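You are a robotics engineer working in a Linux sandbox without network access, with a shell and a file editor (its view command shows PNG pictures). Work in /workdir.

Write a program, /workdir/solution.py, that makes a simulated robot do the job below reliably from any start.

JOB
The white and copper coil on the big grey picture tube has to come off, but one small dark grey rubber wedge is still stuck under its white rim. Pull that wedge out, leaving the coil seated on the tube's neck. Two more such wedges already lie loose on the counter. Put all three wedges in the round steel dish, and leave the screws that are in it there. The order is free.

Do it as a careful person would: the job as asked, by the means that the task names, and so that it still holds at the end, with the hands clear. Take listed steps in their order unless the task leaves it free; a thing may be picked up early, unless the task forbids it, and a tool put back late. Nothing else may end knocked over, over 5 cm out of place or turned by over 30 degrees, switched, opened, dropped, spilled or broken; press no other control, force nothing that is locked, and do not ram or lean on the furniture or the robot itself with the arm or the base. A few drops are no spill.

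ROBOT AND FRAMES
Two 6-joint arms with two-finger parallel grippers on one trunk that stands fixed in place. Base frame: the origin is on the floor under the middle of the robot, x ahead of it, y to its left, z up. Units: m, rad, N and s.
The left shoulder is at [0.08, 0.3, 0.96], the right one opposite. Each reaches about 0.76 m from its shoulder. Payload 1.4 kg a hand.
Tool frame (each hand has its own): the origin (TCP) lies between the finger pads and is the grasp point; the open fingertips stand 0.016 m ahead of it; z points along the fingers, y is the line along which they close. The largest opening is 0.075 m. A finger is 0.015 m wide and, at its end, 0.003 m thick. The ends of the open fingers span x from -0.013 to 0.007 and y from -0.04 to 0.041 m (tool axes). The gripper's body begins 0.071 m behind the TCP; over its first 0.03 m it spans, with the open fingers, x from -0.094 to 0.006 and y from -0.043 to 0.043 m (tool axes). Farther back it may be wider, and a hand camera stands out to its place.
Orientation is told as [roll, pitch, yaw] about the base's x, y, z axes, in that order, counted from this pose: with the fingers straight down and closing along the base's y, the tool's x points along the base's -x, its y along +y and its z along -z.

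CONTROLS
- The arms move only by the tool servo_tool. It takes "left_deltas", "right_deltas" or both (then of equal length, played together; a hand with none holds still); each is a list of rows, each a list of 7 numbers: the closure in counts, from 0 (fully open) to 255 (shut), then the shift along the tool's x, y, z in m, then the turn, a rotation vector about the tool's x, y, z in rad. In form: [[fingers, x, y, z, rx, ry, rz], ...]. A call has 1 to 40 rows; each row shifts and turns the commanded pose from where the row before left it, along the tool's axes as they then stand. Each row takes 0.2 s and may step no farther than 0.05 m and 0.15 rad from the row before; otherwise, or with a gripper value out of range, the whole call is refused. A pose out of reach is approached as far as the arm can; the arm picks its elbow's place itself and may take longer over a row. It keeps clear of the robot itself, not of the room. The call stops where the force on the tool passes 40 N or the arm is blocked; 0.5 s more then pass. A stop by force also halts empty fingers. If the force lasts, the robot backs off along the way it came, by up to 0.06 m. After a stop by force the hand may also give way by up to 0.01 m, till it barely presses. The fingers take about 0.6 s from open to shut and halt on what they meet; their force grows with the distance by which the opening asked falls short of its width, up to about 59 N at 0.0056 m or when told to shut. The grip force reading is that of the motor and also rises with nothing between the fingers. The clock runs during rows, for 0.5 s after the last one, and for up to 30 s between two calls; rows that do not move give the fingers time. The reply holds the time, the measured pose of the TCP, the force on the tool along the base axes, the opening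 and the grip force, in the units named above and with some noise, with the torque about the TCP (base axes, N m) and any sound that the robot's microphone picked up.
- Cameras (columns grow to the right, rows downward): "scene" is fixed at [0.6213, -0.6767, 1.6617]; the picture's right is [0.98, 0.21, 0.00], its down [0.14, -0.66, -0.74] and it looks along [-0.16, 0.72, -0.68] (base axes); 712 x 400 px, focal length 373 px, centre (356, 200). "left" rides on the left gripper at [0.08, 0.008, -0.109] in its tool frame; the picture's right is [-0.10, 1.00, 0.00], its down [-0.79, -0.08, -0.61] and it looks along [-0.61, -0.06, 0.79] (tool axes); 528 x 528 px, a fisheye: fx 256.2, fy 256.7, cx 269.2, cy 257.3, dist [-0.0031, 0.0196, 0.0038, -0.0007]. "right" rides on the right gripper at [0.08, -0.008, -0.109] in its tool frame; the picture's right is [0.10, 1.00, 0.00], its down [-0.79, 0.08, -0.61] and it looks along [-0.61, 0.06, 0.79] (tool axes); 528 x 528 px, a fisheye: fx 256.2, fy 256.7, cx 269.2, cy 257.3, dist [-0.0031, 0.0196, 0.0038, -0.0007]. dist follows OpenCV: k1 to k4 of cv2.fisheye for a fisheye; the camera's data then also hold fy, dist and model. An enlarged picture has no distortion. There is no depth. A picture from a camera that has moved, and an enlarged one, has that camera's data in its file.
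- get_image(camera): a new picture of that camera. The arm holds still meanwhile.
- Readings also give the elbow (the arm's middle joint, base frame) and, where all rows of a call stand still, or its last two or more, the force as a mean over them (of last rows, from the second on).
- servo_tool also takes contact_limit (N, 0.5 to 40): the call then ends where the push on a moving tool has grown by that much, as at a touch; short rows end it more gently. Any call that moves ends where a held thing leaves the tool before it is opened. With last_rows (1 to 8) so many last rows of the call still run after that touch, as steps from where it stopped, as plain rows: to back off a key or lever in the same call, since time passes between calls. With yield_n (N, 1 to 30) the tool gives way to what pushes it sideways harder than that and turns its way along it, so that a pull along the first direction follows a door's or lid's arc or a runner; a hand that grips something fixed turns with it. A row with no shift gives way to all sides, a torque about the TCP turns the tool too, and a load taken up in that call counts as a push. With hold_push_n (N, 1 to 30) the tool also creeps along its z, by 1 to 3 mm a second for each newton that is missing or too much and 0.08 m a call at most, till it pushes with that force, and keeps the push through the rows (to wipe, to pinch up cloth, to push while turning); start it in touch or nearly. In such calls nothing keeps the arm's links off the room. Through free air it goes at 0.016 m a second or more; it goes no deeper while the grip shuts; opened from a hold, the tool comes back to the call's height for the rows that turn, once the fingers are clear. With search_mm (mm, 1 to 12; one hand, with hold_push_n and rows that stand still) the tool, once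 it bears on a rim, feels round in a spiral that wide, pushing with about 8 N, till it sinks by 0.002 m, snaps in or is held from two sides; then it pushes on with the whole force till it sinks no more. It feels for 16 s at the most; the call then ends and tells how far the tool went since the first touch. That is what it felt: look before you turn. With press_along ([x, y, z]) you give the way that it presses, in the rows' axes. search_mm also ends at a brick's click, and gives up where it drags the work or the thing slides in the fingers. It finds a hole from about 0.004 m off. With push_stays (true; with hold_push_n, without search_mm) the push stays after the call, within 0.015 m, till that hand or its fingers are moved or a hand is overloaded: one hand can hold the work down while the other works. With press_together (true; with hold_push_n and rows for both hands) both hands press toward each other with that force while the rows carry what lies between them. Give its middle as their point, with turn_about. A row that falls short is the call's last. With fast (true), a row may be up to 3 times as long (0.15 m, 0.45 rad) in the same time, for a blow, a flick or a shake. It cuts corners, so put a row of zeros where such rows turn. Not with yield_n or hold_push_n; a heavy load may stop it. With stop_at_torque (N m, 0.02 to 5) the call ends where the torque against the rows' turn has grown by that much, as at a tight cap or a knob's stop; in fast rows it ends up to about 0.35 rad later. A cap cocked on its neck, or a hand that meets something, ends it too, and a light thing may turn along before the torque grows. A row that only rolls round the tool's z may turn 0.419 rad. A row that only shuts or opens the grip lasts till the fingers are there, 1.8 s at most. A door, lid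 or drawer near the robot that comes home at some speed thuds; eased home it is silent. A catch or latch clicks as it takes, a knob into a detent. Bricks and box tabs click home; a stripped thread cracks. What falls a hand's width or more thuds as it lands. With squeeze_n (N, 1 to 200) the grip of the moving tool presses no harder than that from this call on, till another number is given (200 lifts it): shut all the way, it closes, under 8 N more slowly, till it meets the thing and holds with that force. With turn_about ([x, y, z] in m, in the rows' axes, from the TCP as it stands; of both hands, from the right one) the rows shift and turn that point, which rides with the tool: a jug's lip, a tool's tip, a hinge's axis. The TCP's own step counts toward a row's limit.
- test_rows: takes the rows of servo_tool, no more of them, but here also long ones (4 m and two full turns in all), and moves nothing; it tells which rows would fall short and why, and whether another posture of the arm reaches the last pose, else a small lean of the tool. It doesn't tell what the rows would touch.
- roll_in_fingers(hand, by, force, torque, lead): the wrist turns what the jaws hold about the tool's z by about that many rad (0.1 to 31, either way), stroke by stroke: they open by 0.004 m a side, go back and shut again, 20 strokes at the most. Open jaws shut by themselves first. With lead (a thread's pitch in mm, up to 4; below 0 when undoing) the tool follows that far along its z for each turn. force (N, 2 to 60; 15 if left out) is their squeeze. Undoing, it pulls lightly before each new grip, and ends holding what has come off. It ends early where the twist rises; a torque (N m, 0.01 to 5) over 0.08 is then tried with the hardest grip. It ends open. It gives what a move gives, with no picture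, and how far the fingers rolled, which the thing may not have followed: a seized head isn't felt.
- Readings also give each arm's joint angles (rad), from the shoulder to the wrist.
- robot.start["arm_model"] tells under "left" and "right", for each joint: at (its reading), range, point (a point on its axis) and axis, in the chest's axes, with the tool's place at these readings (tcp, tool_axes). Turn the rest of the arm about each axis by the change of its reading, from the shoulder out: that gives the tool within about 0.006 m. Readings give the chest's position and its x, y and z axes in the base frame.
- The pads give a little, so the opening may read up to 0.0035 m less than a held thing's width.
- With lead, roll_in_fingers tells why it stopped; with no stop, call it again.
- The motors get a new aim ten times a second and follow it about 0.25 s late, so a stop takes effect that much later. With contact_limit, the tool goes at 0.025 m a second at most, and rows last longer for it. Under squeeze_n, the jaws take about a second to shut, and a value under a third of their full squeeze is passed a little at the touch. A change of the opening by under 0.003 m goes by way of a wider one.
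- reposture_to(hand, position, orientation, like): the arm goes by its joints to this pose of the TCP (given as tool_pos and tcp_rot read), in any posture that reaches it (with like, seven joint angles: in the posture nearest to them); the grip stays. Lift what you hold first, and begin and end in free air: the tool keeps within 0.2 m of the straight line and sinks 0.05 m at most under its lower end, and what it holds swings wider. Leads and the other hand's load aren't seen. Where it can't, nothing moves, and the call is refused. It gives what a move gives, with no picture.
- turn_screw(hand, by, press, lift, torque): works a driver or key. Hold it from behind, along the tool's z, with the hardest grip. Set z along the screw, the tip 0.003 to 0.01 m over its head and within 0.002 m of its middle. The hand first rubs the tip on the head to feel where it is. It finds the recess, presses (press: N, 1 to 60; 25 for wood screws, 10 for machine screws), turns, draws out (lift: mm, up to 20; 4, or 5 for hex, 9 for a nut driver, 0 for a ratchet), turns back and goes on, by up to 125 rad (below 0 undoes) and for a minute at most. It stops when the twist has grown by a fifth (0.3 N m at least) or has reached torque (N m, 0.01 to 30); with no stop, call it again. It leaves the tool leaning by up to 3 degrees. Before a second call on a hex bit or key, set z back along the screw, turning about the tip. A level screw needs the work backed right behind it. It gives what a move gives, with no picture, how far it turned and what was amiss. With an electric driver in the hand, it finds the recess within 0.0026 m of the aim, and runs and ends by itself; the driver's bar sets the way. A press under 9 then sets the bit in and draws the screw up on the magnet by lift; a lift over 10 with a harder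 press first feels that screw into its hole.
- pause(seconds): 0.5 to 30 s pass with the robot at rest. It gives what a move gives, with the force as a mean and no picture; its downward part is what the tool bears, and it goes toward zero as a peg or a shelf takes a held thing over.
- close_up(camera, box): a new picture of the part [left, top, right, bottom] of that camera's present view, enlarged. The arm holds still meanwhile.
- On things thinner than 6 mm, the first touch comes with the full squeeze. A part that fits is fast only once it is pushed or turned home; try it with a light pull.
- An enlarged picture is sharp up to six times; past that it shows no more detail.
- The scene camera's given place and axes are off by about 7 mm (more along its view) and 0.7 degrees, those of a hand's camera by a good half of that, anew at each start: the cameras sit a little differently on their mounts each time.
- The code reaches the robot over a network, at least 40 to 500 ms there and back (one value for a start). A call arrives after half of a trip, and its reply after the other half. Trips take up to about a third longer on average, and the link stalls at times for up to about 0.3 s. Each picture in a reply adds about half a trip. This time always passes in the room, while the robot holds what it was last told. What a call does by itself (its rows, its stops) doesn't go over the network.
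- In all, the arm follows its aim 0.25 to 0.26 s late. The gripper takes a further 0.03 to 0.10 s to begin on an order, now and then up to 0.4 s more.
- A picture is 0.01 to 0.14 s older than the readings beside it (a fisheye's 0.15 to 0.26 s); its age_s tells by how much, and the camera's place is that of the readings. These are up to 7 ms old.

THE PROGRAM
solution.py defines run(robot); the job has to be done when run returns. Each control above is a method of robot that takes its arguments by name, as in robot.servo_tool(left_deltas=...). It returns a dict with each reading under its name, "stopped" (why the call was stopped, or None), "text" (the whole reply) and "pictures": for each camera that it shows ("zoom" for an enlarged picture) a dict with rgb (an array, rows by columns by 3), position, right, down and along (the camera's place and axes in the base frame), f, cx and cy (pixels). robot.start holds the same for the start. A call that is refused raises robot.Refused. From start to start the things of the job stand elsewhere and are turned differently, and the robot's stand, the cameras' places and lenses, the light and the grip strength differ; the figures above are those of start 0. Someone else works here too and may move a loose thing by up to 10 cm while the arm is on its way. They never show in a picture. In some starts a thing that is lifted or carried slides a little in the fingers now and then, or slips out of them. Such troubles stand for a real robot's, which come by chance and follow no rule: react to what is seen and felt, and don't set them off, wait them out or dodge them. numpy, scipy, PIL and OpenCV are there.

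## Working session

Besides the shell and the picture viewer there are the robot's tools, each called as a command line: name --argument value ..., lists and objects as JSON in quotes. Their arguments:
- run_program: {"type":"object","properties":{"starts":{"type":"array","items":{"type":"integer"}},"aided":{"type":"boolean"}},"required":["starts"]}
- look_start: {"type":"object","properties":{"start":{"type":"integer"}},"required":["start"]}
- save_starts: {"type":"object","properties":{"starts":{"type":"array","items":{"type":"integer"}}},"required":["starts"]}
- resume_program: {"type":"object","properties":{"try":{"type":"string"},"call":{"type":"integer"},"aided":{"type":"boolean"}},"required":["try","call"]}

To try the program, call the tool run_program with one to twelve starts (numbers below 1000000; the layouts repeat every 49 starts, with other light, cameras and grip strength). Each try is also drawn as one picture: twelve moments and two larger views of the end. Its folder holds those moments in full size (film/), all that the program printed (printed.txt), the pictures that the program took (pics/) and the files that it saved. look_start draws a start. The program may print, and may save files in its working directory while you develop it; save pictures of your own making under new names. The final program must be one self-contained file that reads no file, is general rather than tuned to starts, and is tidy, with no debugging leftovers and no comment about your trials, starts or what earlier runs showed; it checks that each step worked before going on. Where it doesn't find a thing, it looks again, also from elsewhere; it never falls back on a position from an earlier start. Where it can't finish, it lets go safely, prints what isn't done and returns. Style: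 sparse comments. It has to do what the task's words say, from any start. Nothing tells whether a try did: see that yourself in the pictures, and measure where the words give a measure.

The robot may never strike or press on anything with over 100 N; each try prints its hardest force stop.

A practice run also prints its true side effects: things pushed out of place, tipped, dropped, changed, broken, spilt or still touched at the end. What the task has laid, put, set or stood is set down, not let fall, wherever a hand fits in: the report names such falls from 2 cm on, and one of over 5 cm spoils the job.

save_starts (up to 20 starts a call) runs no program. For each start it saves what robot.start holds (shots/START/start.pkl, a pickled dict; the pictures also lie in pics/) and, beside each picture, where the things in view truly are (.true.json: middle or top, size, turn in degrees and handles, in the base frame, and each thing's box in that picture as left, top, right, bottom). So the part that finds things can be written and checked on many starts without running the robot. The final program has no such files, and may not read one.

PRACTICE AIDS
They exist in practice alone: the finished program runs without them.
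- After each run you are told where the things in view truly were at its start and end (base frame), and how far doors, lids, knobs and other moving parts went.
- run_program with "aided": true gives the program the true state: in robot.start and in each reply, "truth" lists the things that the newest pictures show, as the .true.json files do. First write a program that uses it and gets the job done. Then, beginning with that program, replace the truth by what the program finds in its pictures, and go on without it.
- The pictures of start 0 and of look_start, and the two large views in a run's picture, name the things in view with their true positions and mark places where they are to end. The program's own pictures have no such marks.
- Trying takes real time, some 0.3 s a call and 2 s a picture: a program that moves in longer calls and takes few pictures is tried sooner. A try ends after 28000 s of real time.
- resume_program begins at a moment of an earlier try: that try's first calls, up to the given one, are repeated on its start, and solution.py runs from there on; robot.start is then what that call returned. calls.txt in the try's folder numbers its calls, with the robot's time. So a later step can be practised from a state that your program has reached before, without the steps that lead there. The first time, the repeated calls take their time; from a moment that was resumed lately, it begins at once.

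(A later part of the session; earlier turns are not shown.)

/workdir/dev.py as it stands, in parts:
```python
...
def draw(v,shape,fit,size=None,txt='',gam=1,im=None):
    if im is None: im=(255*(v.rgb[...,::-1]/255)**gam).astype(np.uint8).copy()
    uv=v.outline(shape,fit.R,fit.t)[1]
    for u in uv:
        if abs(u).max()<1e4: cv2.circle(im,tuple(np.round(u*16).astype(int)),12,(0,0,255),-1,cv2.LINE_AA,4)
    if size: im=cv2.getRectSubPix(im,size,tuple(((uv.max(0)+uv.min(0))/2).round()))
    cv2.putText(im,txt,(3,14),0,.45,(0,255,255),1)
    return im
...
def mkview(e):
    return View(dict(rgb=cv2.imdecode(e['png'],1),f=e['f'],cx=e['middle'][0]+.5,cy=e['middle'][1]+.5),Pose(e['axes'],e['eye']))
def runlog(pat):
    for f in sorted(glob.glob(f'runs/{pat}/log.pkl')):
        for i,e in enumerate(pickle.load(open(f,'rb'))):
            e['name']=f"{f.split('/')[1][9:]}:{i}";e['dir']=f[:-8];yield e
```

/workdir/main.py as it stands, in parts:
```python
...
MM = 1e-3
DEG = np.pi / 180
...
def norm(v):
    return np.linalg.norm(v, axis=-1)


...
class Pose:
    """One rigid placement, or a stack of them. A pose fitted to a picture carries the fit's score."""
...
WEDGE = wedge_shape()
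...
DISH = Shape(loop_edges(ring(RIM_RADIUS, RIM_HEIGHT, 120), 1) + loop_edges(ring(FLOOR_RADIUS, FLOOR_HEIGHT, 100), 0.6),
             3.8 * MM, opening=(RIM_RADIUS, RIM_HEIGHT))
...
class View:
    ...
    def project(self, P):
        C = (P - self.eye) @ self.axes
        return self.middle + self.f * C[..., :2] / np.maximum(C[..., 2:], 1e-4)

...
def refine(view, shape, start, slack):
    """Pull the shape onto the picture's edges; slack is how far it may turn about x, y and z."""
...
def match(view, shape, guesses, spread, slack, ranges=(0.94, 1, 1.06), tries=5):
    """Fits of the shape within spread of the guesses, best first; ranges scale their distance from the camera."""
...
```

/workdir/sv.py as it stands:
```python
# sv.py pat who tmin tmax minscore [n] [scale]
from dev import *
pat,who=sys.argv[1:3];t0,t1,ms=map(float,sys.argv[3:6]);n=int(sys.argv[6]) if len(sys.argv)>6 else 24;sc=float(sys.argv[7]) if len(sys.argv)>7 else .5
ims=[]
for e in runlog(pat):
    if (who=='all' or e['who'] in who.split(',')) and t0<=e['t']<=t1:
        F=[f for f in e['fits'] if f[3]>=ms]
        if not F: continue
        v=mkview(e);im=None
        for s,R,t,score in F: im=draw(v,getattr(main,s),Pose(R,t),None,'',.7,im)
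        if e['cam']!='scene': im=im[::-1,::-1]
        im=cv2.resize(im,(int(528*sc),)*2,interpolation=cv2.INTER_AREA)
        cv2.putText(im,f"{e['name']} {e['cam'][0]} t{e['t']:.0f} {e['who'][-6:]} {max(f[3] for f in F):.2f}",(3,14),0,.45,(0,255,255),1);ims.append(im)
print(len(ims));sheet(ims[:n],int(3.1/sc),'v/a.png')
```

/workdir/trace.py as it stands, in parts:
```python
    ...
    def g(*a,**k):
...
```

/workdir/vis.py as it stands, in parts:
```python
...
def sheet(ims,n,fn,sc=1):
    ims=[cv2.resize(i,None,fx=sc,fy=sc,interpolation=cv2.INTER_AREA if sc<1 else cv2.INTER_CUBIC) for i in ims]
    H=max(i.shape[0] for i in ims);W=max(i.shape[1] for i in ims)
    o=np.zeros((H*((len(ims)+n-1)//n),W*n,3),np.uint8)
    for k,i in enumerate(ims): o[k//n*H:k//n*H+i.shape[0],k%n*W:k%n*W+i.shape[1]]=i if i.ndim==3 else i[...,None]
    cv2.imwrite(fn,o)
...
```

```bash
cd /workdir; grep -v "TEXT" runs/016_start0/trace.txt | cut -c1-200 | sed -n '1,150p'
```

```text
  3.3  play right pad [ 0.333 -0.3    1.015] [ 0. 14.  0.] lag [-0.  0.  4.] F [-3.4, -1.5, -4.1] gap 74.9
  7.3  play right pad [ 0.388 -0.25   1.211] [ 8. 46. -0.] lag [-1.  1.  1.] F [-0.5, -1.8, -2.2] gap 74.9
 10.8  play left pad [0.333 0.3   1.016] [-0. 14.  0.] lag [0. 0. 3.] F [4.0, 0.8, 1.3] gap 74.9
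 14.8  play left pad [0.388 0.251 1.213] [-8. 46.  0.] lag [ 0. -2. -1.] F [-2.3, 1.3, -5.0] gap 74.9
 14.8  get_bearings 
 14.8    see_round right DISH -> <[ 0.526 -0.075  0.893] [-143.   -2.    3.] 0.69>
 14.8    see_screws -> [<[ 0.502 -0.062  0.906] [-140.   -0.    0.] 0.52> <[ 0.548 -0.062  0.906] [-145.   -0.    0.] 0.50> <[ 0.527 -0.1    0.906] [-147.   -0.    0.] 0.48>]
 14.8    anchor right 0.69 twist [3.  0.1 0. ] offset [ 0.  0. -2.]
 14.8    inspect_dish  right
 22.9      play right pad [ 0.524 -0.061  1.03 ] [27. 35.  0.] lag [ 1.  3. -5.] F [3.8, 0.9, 3.6] gap 74.9
 22.9      see_round right DISH -> <[ 0.526 -0.055  0.899] [-148.    1.   -0.] 0.69>
 22.9      anchor right 0.69 twist [ 2.2  1.3 -0.1] offset [ 2. -1. -1.]
 22.9      see_screws -> [<[ 0.547 -0.045  0.913] [-146.   -0.    0.] 0.46> <[ 0.502 -0.046  0.913] [-135.   -0.   -0.] 0.41> <[ 0.525 -0.084  0.913] [-158.   -0.   -0.] 0.35>]
 22.9      see_wedges -> []
 32.4    play right pad [ 0.39  -0.247  1.21 ] [ 8. 46. -0.] lag [-3. -2.  2.] F [1.5, 0.2, 1.1] gap 74.9
 32.4    see_round right DISH -> <[ 0.522 -0.067  0.896] [-141.   -1.   -0.] 0.68>
 32.4    anchor right 0.68 twist [3.  0.2 0.9] offset [ 2. -0. -3.]
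 32.4    see_round left DISH -> <[ 0.544 -0.06   0.921] [129.   2.  -1.] 0.61>
 32.4    anchor left 0.61 twist [ 1.1  2.1 -1.3] offset [-1. -1. -9.]
 32.4    inspect_dish  left
 40.8      play left pad [ 0.524 -0.055  1.03 ] [-37.  42.  -0.] lag [ 1. -3. -5.] F [-4.9, 5.6, -2.5] gap 74.9
 40.8      see_round left DISH -> <[ 0.519 -0.072  0.901] [137.   1.   0.] 0.57>
 40.8      anchor left 0.57 twist [ 1.8  2.7 -0.7] offset [  7.  11. -10.]
 40.8      see_screws -> [<[ 0.525 -0.085  0.913] [129.   0.   0.] 0.46> <[ 0.502 -0.047  0.913] [127.   0.   0.] 0.46> <[ 0.546 -0.045  0.913] [142.   0.   0.] 0.42>]
 40.8      see_wedges -> []
 51.4    play left pad [0.39  0.247 1.212] [-9. 46.  0.] lag [-2.  2.  1.] F [3.4, -2.1, 7.7] gap 74.9
 51.4    see_round left DISH -> <[ 0.534 -0.04   0.897] [129.  -1.   0.] 0.62>
 51.4    anchor left 0.62 twist [ 1.4  2.1 -3.4] offset [  9.   2. -10.]
 51.4    find_tube -> <[0.731 0.236 0.9  ] [-81.   0.   0.] 0.64>
 51.4    see_round right MUG -> <[ 0.531 -0.444  0.908] [149.   0.  -0.] 0.60>
 51.4    see_round right MUG -> <[ 0.74  -0.491  0.909] [156.  -2.  -1.] 0.41>
 51.4    see_round right BOTTLE -> <[ 0.663 -0.457  0.897] [156.   4.  -1.] 0.48>
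 51.4    see_round right BOTTLE -> <[ 0.663 -0.457  0.897] [156.   3.  -1.] 0.49>
 51.4    see_round left MUG -> <[0.705 0.279 0.939] [180.  -5.  -4.] 0.19>
 51.4    see_round left MUG -> <[0.735 0.38  0.893] [-167.    2.    6.] 0.19>
 51.4    see_round left BOTTLE -> <[0.745 0.47  0.868] [-160.    2.   -6.] 0.23>
 51.4    see_round left BOTTLE -> <[0.629 0.418 0.854] [-159.    0.    0.] 0.22>
 51.4  seek_stuck 
 51.4    see_round left DISH -> <[ 0.525 -0.058  0.9  ] [129.  -0.  -0.] 0.62>
 51.4    anchor left 0.62 twist [ 1.3  2.1 -3.3] offset [  9.   2. -11.]
 51.4  fetch  <[0.659 0.217 1.05 ] [-168.   19.   -1.] 0.53>
 51.4    plan_grasp left -> plan(left cost 3.0 pad [0.648 0.215 1.046] [12. 49. -0.] open 43 room 6.8 el 0.40 None)
 72.4    play left pad [0.646 0.217 1.105] [12. 55. -3.] lag [ 1. -2. -4.] F [2.0, 1.1, 2.7] gap 42.9
 72.4    see_again 0.54 offset [  6.   3. -11.] pad-w [-3. -4. 57.]
 72.4    touch_down  left <[0.639 0.213 1.053] [-168.   49. -180.] 0.00> 
 75.3      play left pad [0.647 0.216 1.077] [12. 53. -1.] lag [ 1. -1. -1.] F [2.4, -1.6, 2.3] gap 42.9
 75.3      see_again 0.50 offset [  7.   1. -11.] pad-w [ 3. -0. 29.]
 78.9      play left pad [0.648 0.214 1.045] [12. 50. -0.] lag [ -0.  -0. -11.] F [-5.3, 1.6, -1.4] gap 42.9
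 78.9      see_again 0.46 offset [  9.   1. -10.] pad-w [10.  2. -1.]
 81.0    play left pad [0.65  0.215 1.046] [13. 50. -0.] lag [  0.  -2. -11.] F [-0.9, 0.5, 1.4] gap 17.9
 81.0    pull_out  left <[0.659 0.217 1.05 ] [-168.   19.   -1.] 0.53>
 82.0      play left pad [0.65  0.215 1.047] [13. 51. -0.] lag [ 0. -0. -0.] F [-5.2, 0.7, -3.5] gap 17.9
 83.4      play left pad [0.648 0.213 1.048] [13. 52. -1.] lag [-10.  -1.  -5.] F [14.1, -2.8, 6.2] gap 17.9
 84.8      play left pad [0.647 0.213 1.048] [13. 54. -2.] lag [-19.  -3.  -9.] F [13.3, -1.0, 3.6] gap 17.9
 86.2      play left pad [0.645 0.213 1.048] [13. 56. -2.] lag [-29.  -5. -14.] F [16.1, -1.2, 3.5] gap 17.7
 87.7      play left pad [0.612 0.207 1.036] [13. 52. -1.] lag [-7. -1. -5.] F [6.0, -1.4, 3.3] gap 17.7
 89.9    play left pad [0.611 0.208 1.072] [13. 52. -1.] lag [ 2. -1. -1.] F [-5.5, 1.6, -3.5] gap 17.7
 89.9    see_held <[-0.009 -0.001  0.023] [   0.   43. -178.] 0.43> gap 17.7
 89.9  stow  left
 89.9    plan_placing left -> plan(left cost 2.7 pad [ 0.497 -0.071  0.926] [-83.  35.   4.] open 27 room 6.7 el 0.67 None)
101.3    play left pad [ 0.498 -0.067  0.984] [-82.  36.   5.] lag [-1. -4. -2.] F [-5.3, 5.1, -2.3] gap 17.7
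101.3    see_held <[-0.004  0.     0.017] [   0.   53. -179.] 0.41> gap 17.7
101.3    see_round left DISH -> <[ 0.526 -0.069  0.898] [107.  -0.   1.] 0.59>
101.3    anchor left 0.59 twist [ 1.5  1.5 -2.2] offset [ 7. 10. -8.]
101.3    plan_placing left -> plan(left cost 3.3 pad [ 0.493 -0.078  0.927] [-74.  36.   4.] open 27 room 8.1 el 0.70 None)
107.0    play left pad [ 0.493 -0.076  0.978] [-74.  36.   4.] lag [-0. -2.  4.] F [5.3, -2.7, 2.5] gap 17.7
107.0    see_held <[0.005 0.002 0.009] [   2.   60. -178.] 0.43> gap 17.7
107.0    see_round left DISH -> <[ 0.525 -0.059  0.901] [118.  -0.  -0.] 0.57>
107.0    anchor left 0.57 twist [ 1.3  1.7 -2.2] offset [ 7. 11. -9.]
107.0    plan_placing left -> plan(left cost 3.7 pad [ 0.493 -0.089  0.926] [-77.  51.  -5.] open 27 room 6.0 el 0.97 None)
115.1    play left pad [ 0.492 -0.09   0.971] [-77.  50.  -5.] lag [ 2.  1. 10.] F [2.9, -3.0, 0.2] gap 17.7
115.1    see_held <[0.009 0.003 0.003] [   2.   60. -178.] 0.41> gap 17.7
115.1    see_round left DISH -> <[ 0.526 -0.055  0.9  ] [116.   0.   1.] 0.57>
115.1    anchor left 0.57 twist [ 1.8  0.6 -2.5] offset [  5.   7. -10.]
115.1    plan_placing left -> plan(left cost 4.3 pad [ 0.501 -0.081  0.926] [-13.  48. -11.] open 27 room 6.5 el 1.11 None)
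125.5    play left pad [ 0.501 -0.079  0.973] [-13.  47. -10.] lag [-0. -1.  8.] F [5.3, -3.7, 1.2] gap 17.7
125.5    see_held <[0.009 0.003 0.003] [   2.   60. -178.] 0.45> gap 17.7
125.5    see_round left DISH -> <[ 0.523 -0.062  0.903] [171.   1.   0.] 0.55>
125.5    anchor left 0.55 twist [ 2.4  1.6 -2.4] offset [  8.   9. -13.]
125.5    touch_down  left <[ 0.493 -0.078  0.933] [ 179.   47. -164.] 0.00> 
128.8      play left pad [ 0.501 -0.079  0.949] [-13.  47. -10.] lag [-0. -2.  7.] F [3.0, -3.5, 2.3] gap 17.7
128.8      see_round left DISH -> <[0.528 0.018 0.871] [171.  -6.  -1.] 0.20>
128.8      see_round left DISH -> <[0.832 0.22  0.921] [-151.   -0.   -3.] 0.04>
128.8      see_round left DISH -> <[0.705 0.157 0.919] [-146.   -4.   -2.] 0.31>
128.8      see_round left DISH -> <[ 0.816 -0.5    0.875] [135.  -4.   0.] 0.02>
128.8      see_round left DISH -> <[0.84  0.225 0.922] [-151.   -1.   -0.] 0.00>
128.8      see_round left DISH -> <[0.714 0.181 0.918] [-142.   -6.   -1.] 0.29>
137.9      play left pad [ 0.511 -0.088  0.937] [-13.  52. -13.] lag [-10.   7. -23.] F [3.1, -2.5, 3.9] gap 17.7
137.9      see_round left DISH -> <[ 0.534 -0.016  0.815] [174.  -1.  -2.] 0.04>
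137.9      see_round left DISH -> <[0.77  0.157 0.93 ] [-161.    7.   -3.] 0.25>
137.9      see_round left DISH -> <[0.726 0.16  0.926] [-148.    0.   -2.] 0.29>
137.9      see_round left DISH -> <[ 0.732 -0.391  0.879] [133.  -2.   3.] 0.03>
137.9      see_round left DISH -> <[ 0.515 -0.436  0.866] [106.  -4.   5.] 0.13>
137.9      see_round left DISH -> <[0.875 0.252 0.939] [-149.   -1.   -2.] 0.31>
137.9      see_round left DISH -> <[0.752 0.17  0.929] [-147.    0.   -3.] 0.31>
147.0      play left pad [ 0.495 -0.071  0.937] [-12.  47. -10.] lag [-1. -4. 12.] F [-2.6, 3.2, -3.1] gap 17.7
147.0      see_round left DISH -> <[ 0.507 -0.018  0.88 ] [169.  -5.   4.] 0.35>
147.0      see_round left DISH -> <[0.698 0.125 0.832] [-156.   -7.    3.] 0.26>
147.0      see_round left DISH -> <[0.832 0.21  0.93 ] [-154.    3.   -2.] 0.15>
147.0      see_round left DISH -> <[ 0.766 -0.439  0.88 ] [133.  -4.   1.] 0.03>
147.0      see_round left DISH -> <[ 0.582 -0.65   0.844] [112.  -6.   5.] 0.01>
147.0      see_round left DISH -> <[0.762 0.223 0.926] [-143.   -3.   -2.] 0.31>
147.0      see_round left DISH -> <[0.671 0.146 0.922] [-143.   -2.   -2.] 0.29>
156.4      play left pad [ 0.497 -0.076  0.924] [-13.  49. -11.] lag [ -3.  -2. -17.] F [1.9, -1.9, 4.4] gap 17.7
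156.4      see_round left DISH -> <[0. 0. 0.] [0. 0. 0.] 0.00>
156.4      see_round left DISH -> <[0.673 0.13  0.844] [-155.   -8.    2.] 0.00>
156.4      see_round left DISH -> <[0.683 0.183 0.929] [-146.    8.    0.] 0.24>
156.4      see_round left DISH -> <[ 0.581 -0.652  0.85 ] [113.  -2.   3.] 0.23>
156.4      see_round left DISH -> <[ 0.551 -0.52   0.858] [112.  -6.   4.] 0.15>
156.4      see_round left DISH -> <[0.69  0.16  0.931] [-147.    6.    0.] 0.00>
156.4      see_round left DISH -> <[0.799 0.251 0.94 ] [-141.    1.   -1.] 0.32>
164.7    play left pad [ 0.498 -0.08   0.924] [-13.  50. -12.] lag [ -4.   2. -17.] F [0.4, 0.9, 3.0] gap 26.8
167.5    play left pad [ 0.498 -0.079  0.968] [-13.  49. -11.] lag [ 0. -2. 11.] F [-0.2, 1.7, -2.4] gap 26.8
167.5    inspect_dish  left
174.8      play left pad [ 0.524 -0.059  1.03 ] [-37.  43.  -0.] lag [ 1.  1. -5.] F [-9.2, 6.2, -5.8] gap 26.8
174.8      see_round left DISH -> <[ 0.529 -0.057  0.898] [139.   0.   0.] 0.57>
174.8      anchor left 0.57 twist [ 3.   1.7 -2.5] offset [  5.   7. -11.]
174.8      see_screws -> [<[ 0.502 -0.045  0.913] [137.   0.  -0.] 0.48> <[ 0.547 -0.045  0.913] [150.   0.  -0.] 0.39> <[ 0.537 -0.094  0.913] [136.   0.  -0.] 0.35>]
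174.8      see_wedges -> [<[ 0.511 -0.083  0.92 ] [162.  -0.   0.] 0.39>]
186.3  play left pad [0.39  0.248 1.213] [-8. 46.  0.] lag [-2.  1. -0.] F [-1.3, -1.9, -0.3] gap 75.1
186.3  seek_loose 
186.3    see_round right DISH -> <[ 0.525 -0.058  0.9  ] [-141.    0.   -0.] 0.66>
186.3    anchor right 0.66 twist [3.  0.2 0.8] offset [ 2. -0. -2.]
186.3    dark_spots -> [[ 0.638 -0.097  0.906] [ 0.693  0.148  1.059] [ 0.81   0.183  1.057] [ 0.543  0.015  0.906] [ 0.615  0.013  0.988] [ 0.665  0.193  1.057]]
186.3    see_wedges -> [<[ 0.644 -0.1    0.906] [100.  -0.  -0.] 0.62>]
186.3    see_wedges -> []
186.3    see_wedges -> [<[0.812 0.174 1.06 ] [127. -12.  15.] 0.44>]
186.3  fetch  <[ 0.644 -0.1    0.906] [100.  -0.  -0.] 0.62>
186.3    plan_grasp right -> plan(right cost 6.8 pad [ 0.644 -0.1    0.906] [ 76.  46. -12.] open 43 room 7.9 el 0.32 None)
186.3    plan_grasp right -> plan(right cost 11.7 pad [ 0.644 -0.101  0.906] [ 0. 39.  1.] open 66 room 0.8 el 0.28 None)
204.2    play right pad [ 0.644 -0.103  0.998] [ 75.  50. -19.] lag [ 0.  3. -6.] F [-1.6, 0.2, 1.5] gap 43.0
206.0    play right pad [ 0.645 -0.102  0.967] [ 75.  49. -17.] lag [-1.  2. -6.] F [7.2, 0.4, 3.5] gap 43.0
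206.0    see_again 0.61 offset [ 2. -5. -1.] pad-w [-5.  1. 62.]
206.0    touch_down  right <[ 0.641 -0.107  0.914] [ -91.   45. -163.] 0.00> 
209.1      play right pad [ 0.644 -0.101  0.938] [ 76.  48. -15.] lag [ 0.  1. -1.] F [4.0, -0.2, 2.2] gap 43.0
209.1      see_again 0.59 offset [ 3. -2. -2.] pad-w [ 3. -1. 31.]
212.9      play right pad [ 0.646 -0.099  0.91 ] [ 76.  47. -13.] lag [ -1.  -0. -16.] F [-1.0, -0.3, 3.1] gap 43.0
212.9      see_again 0.61 offset [ 4. -0. -1.] pad-w [ 4. -3.  5.]
215.5      play right pad [ 0.641 -0.101  0.928] [ 76.  46. -12.] lag [ 2. -1.  5.] F [-4.1, -0.3, -2.1] gap 43.0
215.5      see_again 0.59 offset [ 3.  1. -2.] pad-w [ 2.  5. 21.]
219.0      play right pad [ 0.642 -0.099  0.91 ] [ 76.  47. -12.] lag [  2.  -3. -19.] F [4.1, 0.1, 6.2] gap 43.3
219.0      see_again 0.59 offset [ 4.  1. -1.] pad-w [3. 2. 5.]
221.6    play right pad [ 0.647 -0.099  0.913] [ 76.  48. -14.] lag [ -2.  -3. -21.] F [4.9, -0.3, 5.4] gap 16.8
223.8    play right pad [ 0.646 -0.101  0.945] [ 76.  48. -14.] lag [1. 2. 3.] F [-11.9, -2.1, -4.6] gap 16.8
223.8    see_held <[ 0.004 -0.     0.017] [ 177.  -44. -174.] 0.40> gap 16.8
223.8  stow  right
223.8    plan_placing right -> plan(right cost 1.3 pad [ 0.528 -0.018  0.929] [ 1. 39.  2.] open 26 room 8.6 el 0.93 None)
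228.4    play right pad [ 0.645 -0.1    0.966] [ 76.  49. -16.] lag [ 1.  0. 11.] F [-9.3, -1.9, -4.7] gap 16.8
238.4    play right pad [ 0.529 -0.018  1.039] [ 2. 41.  3.] lag [-1.  0.  5.] F [4.2, 2.9, 2.2] gap 16.8
241.0    play right pad [ 0.528 -0.019  0.978] [ 2. 39.  1.] lag [0. 2. 5.] F [5.3, 4.4, 1.5] gap 16.8
```

```bash
cd /workdir && python sv.py '016*' see_held 0 900 0 24 .5; grep -h "see_held\|find_tube" runs/016*/trace.txt
```

```text
29
 51.4    find_tube -> <[0.731 0.236 0.9  ] [-81.   0.   0.] 0.64>
 89.9    see_held <[-0.009 -0.001  0.023] [   0.   43. -178.] 0.43> gap 17.7
101.3    see_held <[-0.004  0.     0.017] [   0.   53. -179.] 0.41> gap 17.7
107.0    see_held <[0.005 0.002 0.009] [   2.   60. -178.] 0.43> gap 17.7
115.1    see_held <[0.009 0.003 0.003] [   2.   60. -178.] 0.41> gap 17.7
125.5    see_held <[0.009 0.003 0.003] [   2.   60. -178.] 0.45> gap 17.7
223.8    see_held <[ 0.004 -0.     0.017] [ 177.  -44. -174.] 0.40> gap 16.8
241.0    see_held <[0.008 0.    0.025] [ 173.  -65. -170.] 0.55> gap 16.8
248.8    see_held <[ 0.001 -0.001  0.011] [ 173.  -62. -169.] 0.50> gap 16.8
255.7    see_held <[-0.014 -0.     0.015] [ 103.  -86. -101.] 0.40> gap 16.8
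264.9    see_held <[-0.026 -0.     0.01 ] [  9. -69.  -6.] 0.40> gap 16.9
272.6    see_held <[-0.025 -0.     0.005] [ 40. -86. -36.] 0.40> gap 16.9
279.1    see_held <[-0.025 -0.     0.005] [ 40. -86. -36.] 0.40> gap 16.9
338.4    see_held <[-0.029 -0.     0.001] [ 10. -73.  -6.] 0.40> gap 16.9
344.8    see_held <[-0.029 -0.     0.001] [ 10. -73.  -6.] 0.40> gap 16.9
400.2    see_held <[-0.029 -0.     0.001] [ 10. -73.  -6.] 0.40> gap 16.9
 49.8    find_tube -> <[0.773 0.194 0.9  ] [101.   0.   0.] 0.64>
 82.8    see_held <[-0.006  0.     0.021] [  -1.   53. -179.] 0.45> gap 17.4
 91.0    see_held <[-0.003  0.     0.021] [   1.   59. -178.] 0.47> gap 17.4
 97.2    see_held <[0.002 0.    0.012] [   0.   59. -179.] 0.44> gap 17.4
103.7    see_held <[0.002 0.    0.012] [   0.   59. -179.] 0.46> gap 17.4
218.2    see_held <[0.005 0.001 0.008] [-91.  -1. 125.] 0.34> gap 41.0
228.1    see_held <[0.004 0.    0.01 ] [-90.  -1. 125.] 0.39> gap 41.0
292.1    see_held <[-0.001 -0.     0.012] [   1.   31. -180.] 0.44> gap 17.3
301.5    see_held <[-0.017 -0.001  0.011] [ -0.  50. 175.] 0.45> gap 16.9
311.5    see_held <[-0.001 -0.     0.012] [ -1.  33. 179.] 0.56> gap 16.9
321.9    see_held <[-0.021 -0.001  0.015] [ -1.  54. 179.] 0.53> gap 16.9
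333.2    see_held <[-0.023  0.     0.038] [   2.   64. -178.] 0.52> gap 16.9
341.7    see_held <[-0.015 -0.002  0.049] [   2.   48. -178.] 0.42> gap 16.9
350.9    see_held <[-0.02  -0.     0.034] [   4.   57. -176.] 0.43> gap 16.9
359.3    see_held <[-0.02  -0.     0.034] [   4.   57. -176.] 0.43> gap 16.9
```

View /workdir/v/a.png

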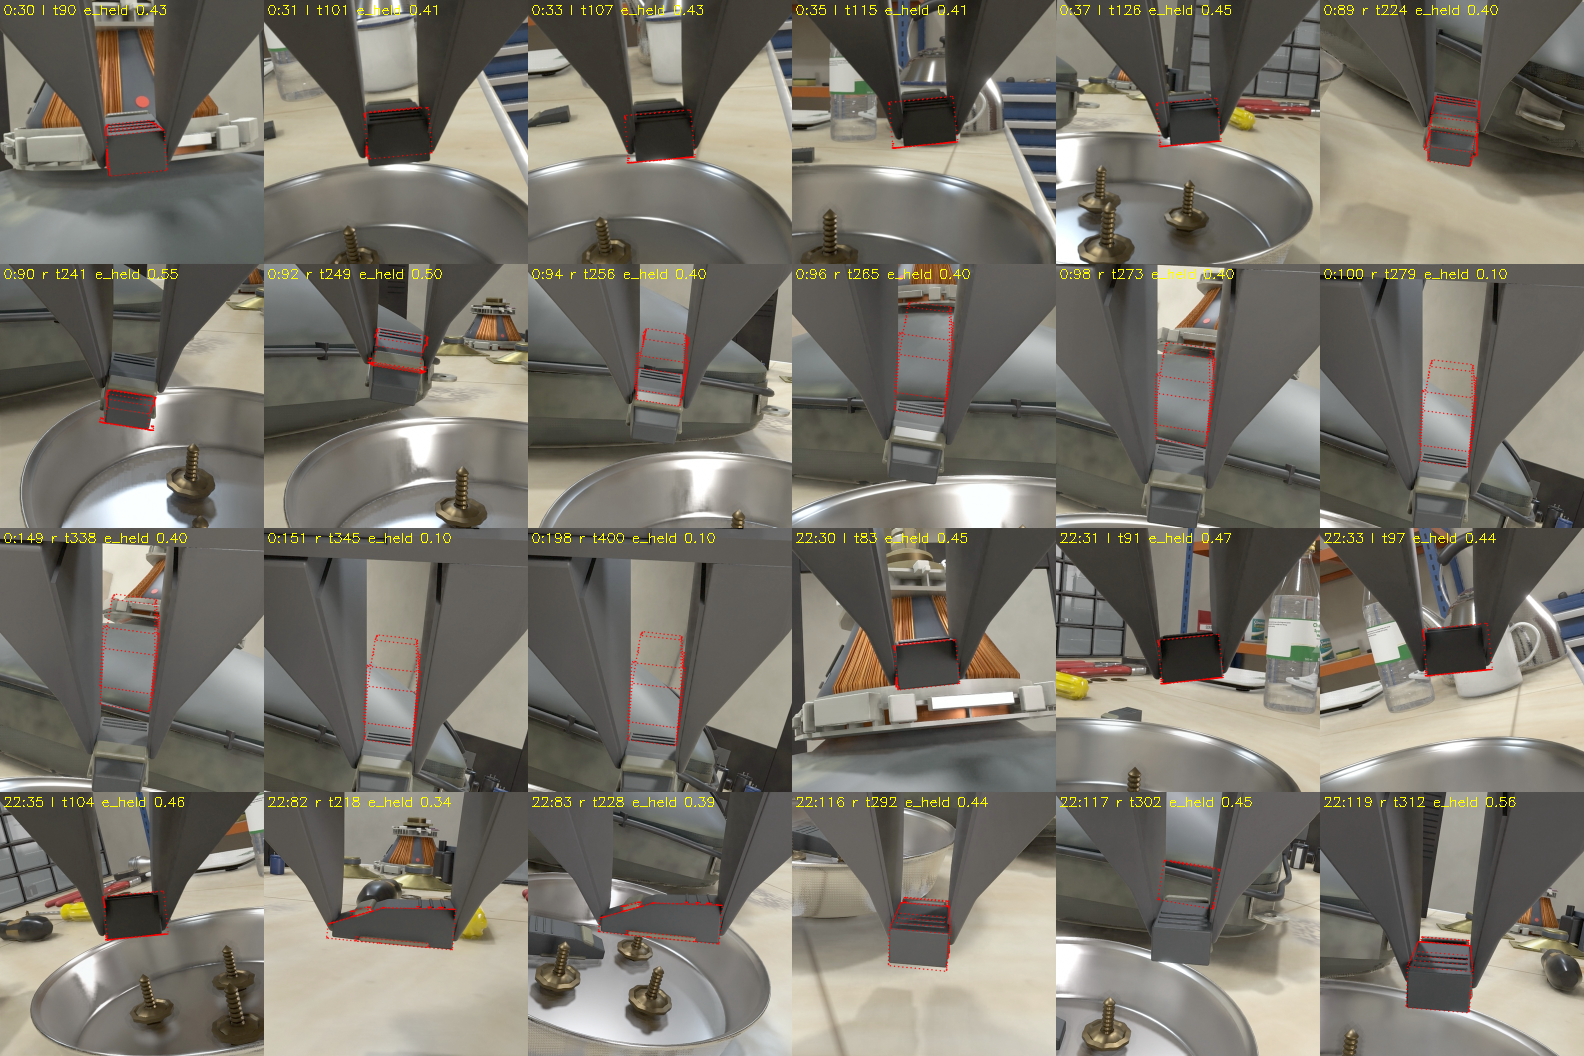

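```bash
cd /workdir && cat > s7.py <<'E'
from dev import *
ims=[]
for e in runlog('016*'):
    v=mkview(e)
    if e['who']=='see_round' and e['fits'][0][0]=='DISH' and v.eye[2]<1.03:
        D=np.array([.526,-.058,.9]) if e['name'][0]=='0' else np.array([.572,-.108,.9])
        if norm(v.project(D+Z*.02)-264)>120 or (e['name'][0]=='0' and e['t']>260): continue
        f=match(v,DISH,[Pose(LEVEL,D)],.01,(1,1,.01),(.96,1,1.04))[0];g=refine(v,DISH,Pose(LEVEL,D),np.array([1,1,.01])*DEG)
        print(e['name'],round(e['t']),round(v.eye[2]-.9,3),'was %.2f'%e['fits'][-1][3],((e['fits'][-1][2]-D)/MM).round(),'tight %.2f'%f.score,((f.t-D)/MM).round(),'refine %.2f'%g.score,((g.t-D)/MM).round())
        ims.append(draw(v,DISH,f,None,'',.7)[::-1,::-1])
    if e['who']=='see_wedges' and e['fits'][0][3]>.35 and e['fits'][0][2][2]>.96: ims.append(draw(v,WEDGE,Pose(*e['fits'][0][1:]),None,'',.7)[::-1,::-1]);print(e['name'],e['fits'][0][2:])
sheet(ims[:10]+ims[-14:],6,'v/a.png',.5)
E
python s7.py
```

```text
0:34 107 0.127 was 0.57 [-1. -1.  1.] tight 0.57 [-1. -1.  1.] refine 0.63 [-1. -1.  1.]
0:36 115 0.085 was 0.57 [-0.  3.  0.] tight 0.57 [-0.  3.  0.] refine 0.61 [-0.  2.  0.]
0:39 129 0.069 was 0.20 [  2.  76. -29.] tight 0.46 [-1. -2. -0.] refine 0.67 [-1. -2. -0.]
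0:48 138 0.044 was 0.04 [  8.  42. -85.] tight 0.23 [-15. -20.  -5.] refine 0.64 [11.  0. -2.]
0:58 147 0.056 was 0.35 [-19.  40. -20.] tight 0.21 [-11.  11.  -1.] refine 0.62 [-4.  1. -0.]
0:68 156 0.037 was 0.00 [-526.   58. -900.] tight 0.11 [-2.  0. -3.] refine 0.50 [-3. 17. -0.]
0:83 (array([0.813 , 0.1749, 1.0598]), np.float64(0.43796861485560723))
0:91 241 0.124 was 0.58 [3. 1. 3.] tight 0.59 [3. 1. 3.] refine 0.72 [3. 1. 3.]
0:93 249 0.105 was 0.58 [-4.  2.  1.] tight 0.58 [-3.  2.  1.] refine 0.69 [-3.  2.  1.]
0:95 256 0.112 was 0.62 [ 2. -2. -2.] tight 0.62 [ 2. -2. -2.] refine 0.75 [ 2. -2. -2.]
22:9 39 0.126 was 0.56 [-8.  1.  1.] tight 0.53 [-8.  2.  0.] refine 0.53 [-3. -0. -1.]
22:34 97 0.096 was 0.53 [-4. 12. -1.] tight 0.48 [-4.  7. -3.] refine 0.46 [-1.  1. -2.]
22:36 104 0.095 was 0.51 [-4.  8.  2.] tight 0.51 [-4.  8.  1.] refine 0.51 [-2.  5.  2.]
22:37 106 0.092 was 0.42 [-4.  6. -1.] tight 0.41 [-5.  7. -1.] refine 0.46 [-0.  1. -1.]
22:45 113 0.05 was 0.19 [-47. -21. -11.] tight 0.16 [  4.  -5. -19.] refine 0.53 [ 19. -25.  -1.]
22:53 119 0.084 was 0.47 [-5.  8. -1.] tight 0.47 [-5.  8. -1.] refine 0.48 [-1.  3. -0.]
22:54 123 0.049 was 0.21 [-14. -35. -11.] tight 0.19 [ 17.  11. -12.] refine 0.59 [-6. 14. -0.]
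22:62 133 0.116 was 0.57 [-6.  2.  1.] tight 0.53 [-6.  2.  1.] refine 0.53 [-1. -0. -0.]
22:84 228 0.126 was 0.53 [-0. 11.  2.] tight 0.53 [-0. 11.  2.] refine 0.50 [ 2.  9. -1.]
22:85 231 0.103 was 0.48 [-4.  7. -0.] tight 0.48 [-4.  7. -0.] refine 0.54 [-1.  8. -1.]
22:86 234 0.072 was 0.40 [-3. 11. 77.] tight 0.42 [-5.  7. -1.] refine 0.58 [-5.  7. -1.]
22:95 241 0.098 was 0.45 [-5.  7. -0.] tight 0.45 [-5.  7. -0.] refine 0.54 [-2.  7. -1.]
22:96 244 0.073 was 0.36 [16.  5. 63.] tight 0.41 [-5.  7. -1.] refine 0.59 [-5.  7. -1.]
22:124 333 0.086 was 0.64 [-7.  6. -1.] tight 0.63 [-7.  6. -1.] refine 0.61 [-2.  6. -3.]
22:131 362 0.112 was 0.56 [-5.  7. -0.] tight 0.56 [-5.  7. -1.] refine 0.65 [-3.  7. -1.]
22:133 368 0.103 was 0.50 [-5.  8.  1.] tight 0.50 [-5.  7.  1.] refine 0.58 [-3.  7.  0.]
22:135 373 0.101 was 0.47 [-5.  7.  2.] tight 0.47 [-5.  7.  2.] refine 0.58 [-3.  7.  1.]
22:136 376 0.083 was 0.00 [-572.  108. -900.] tight 0.48 [-4.  6. -1.] refine 0.61 [-2.  6. -2.]
22:170 (array([0.5785, 0.3507, 0.9885]), np.float64(0.3810235675901963))
22:249 531 0.127 was 0.56 [-5.  2. -0.] tight 0.53 [-6.  3. -1.] refine 0.50 [-0. -0. -2.]
```

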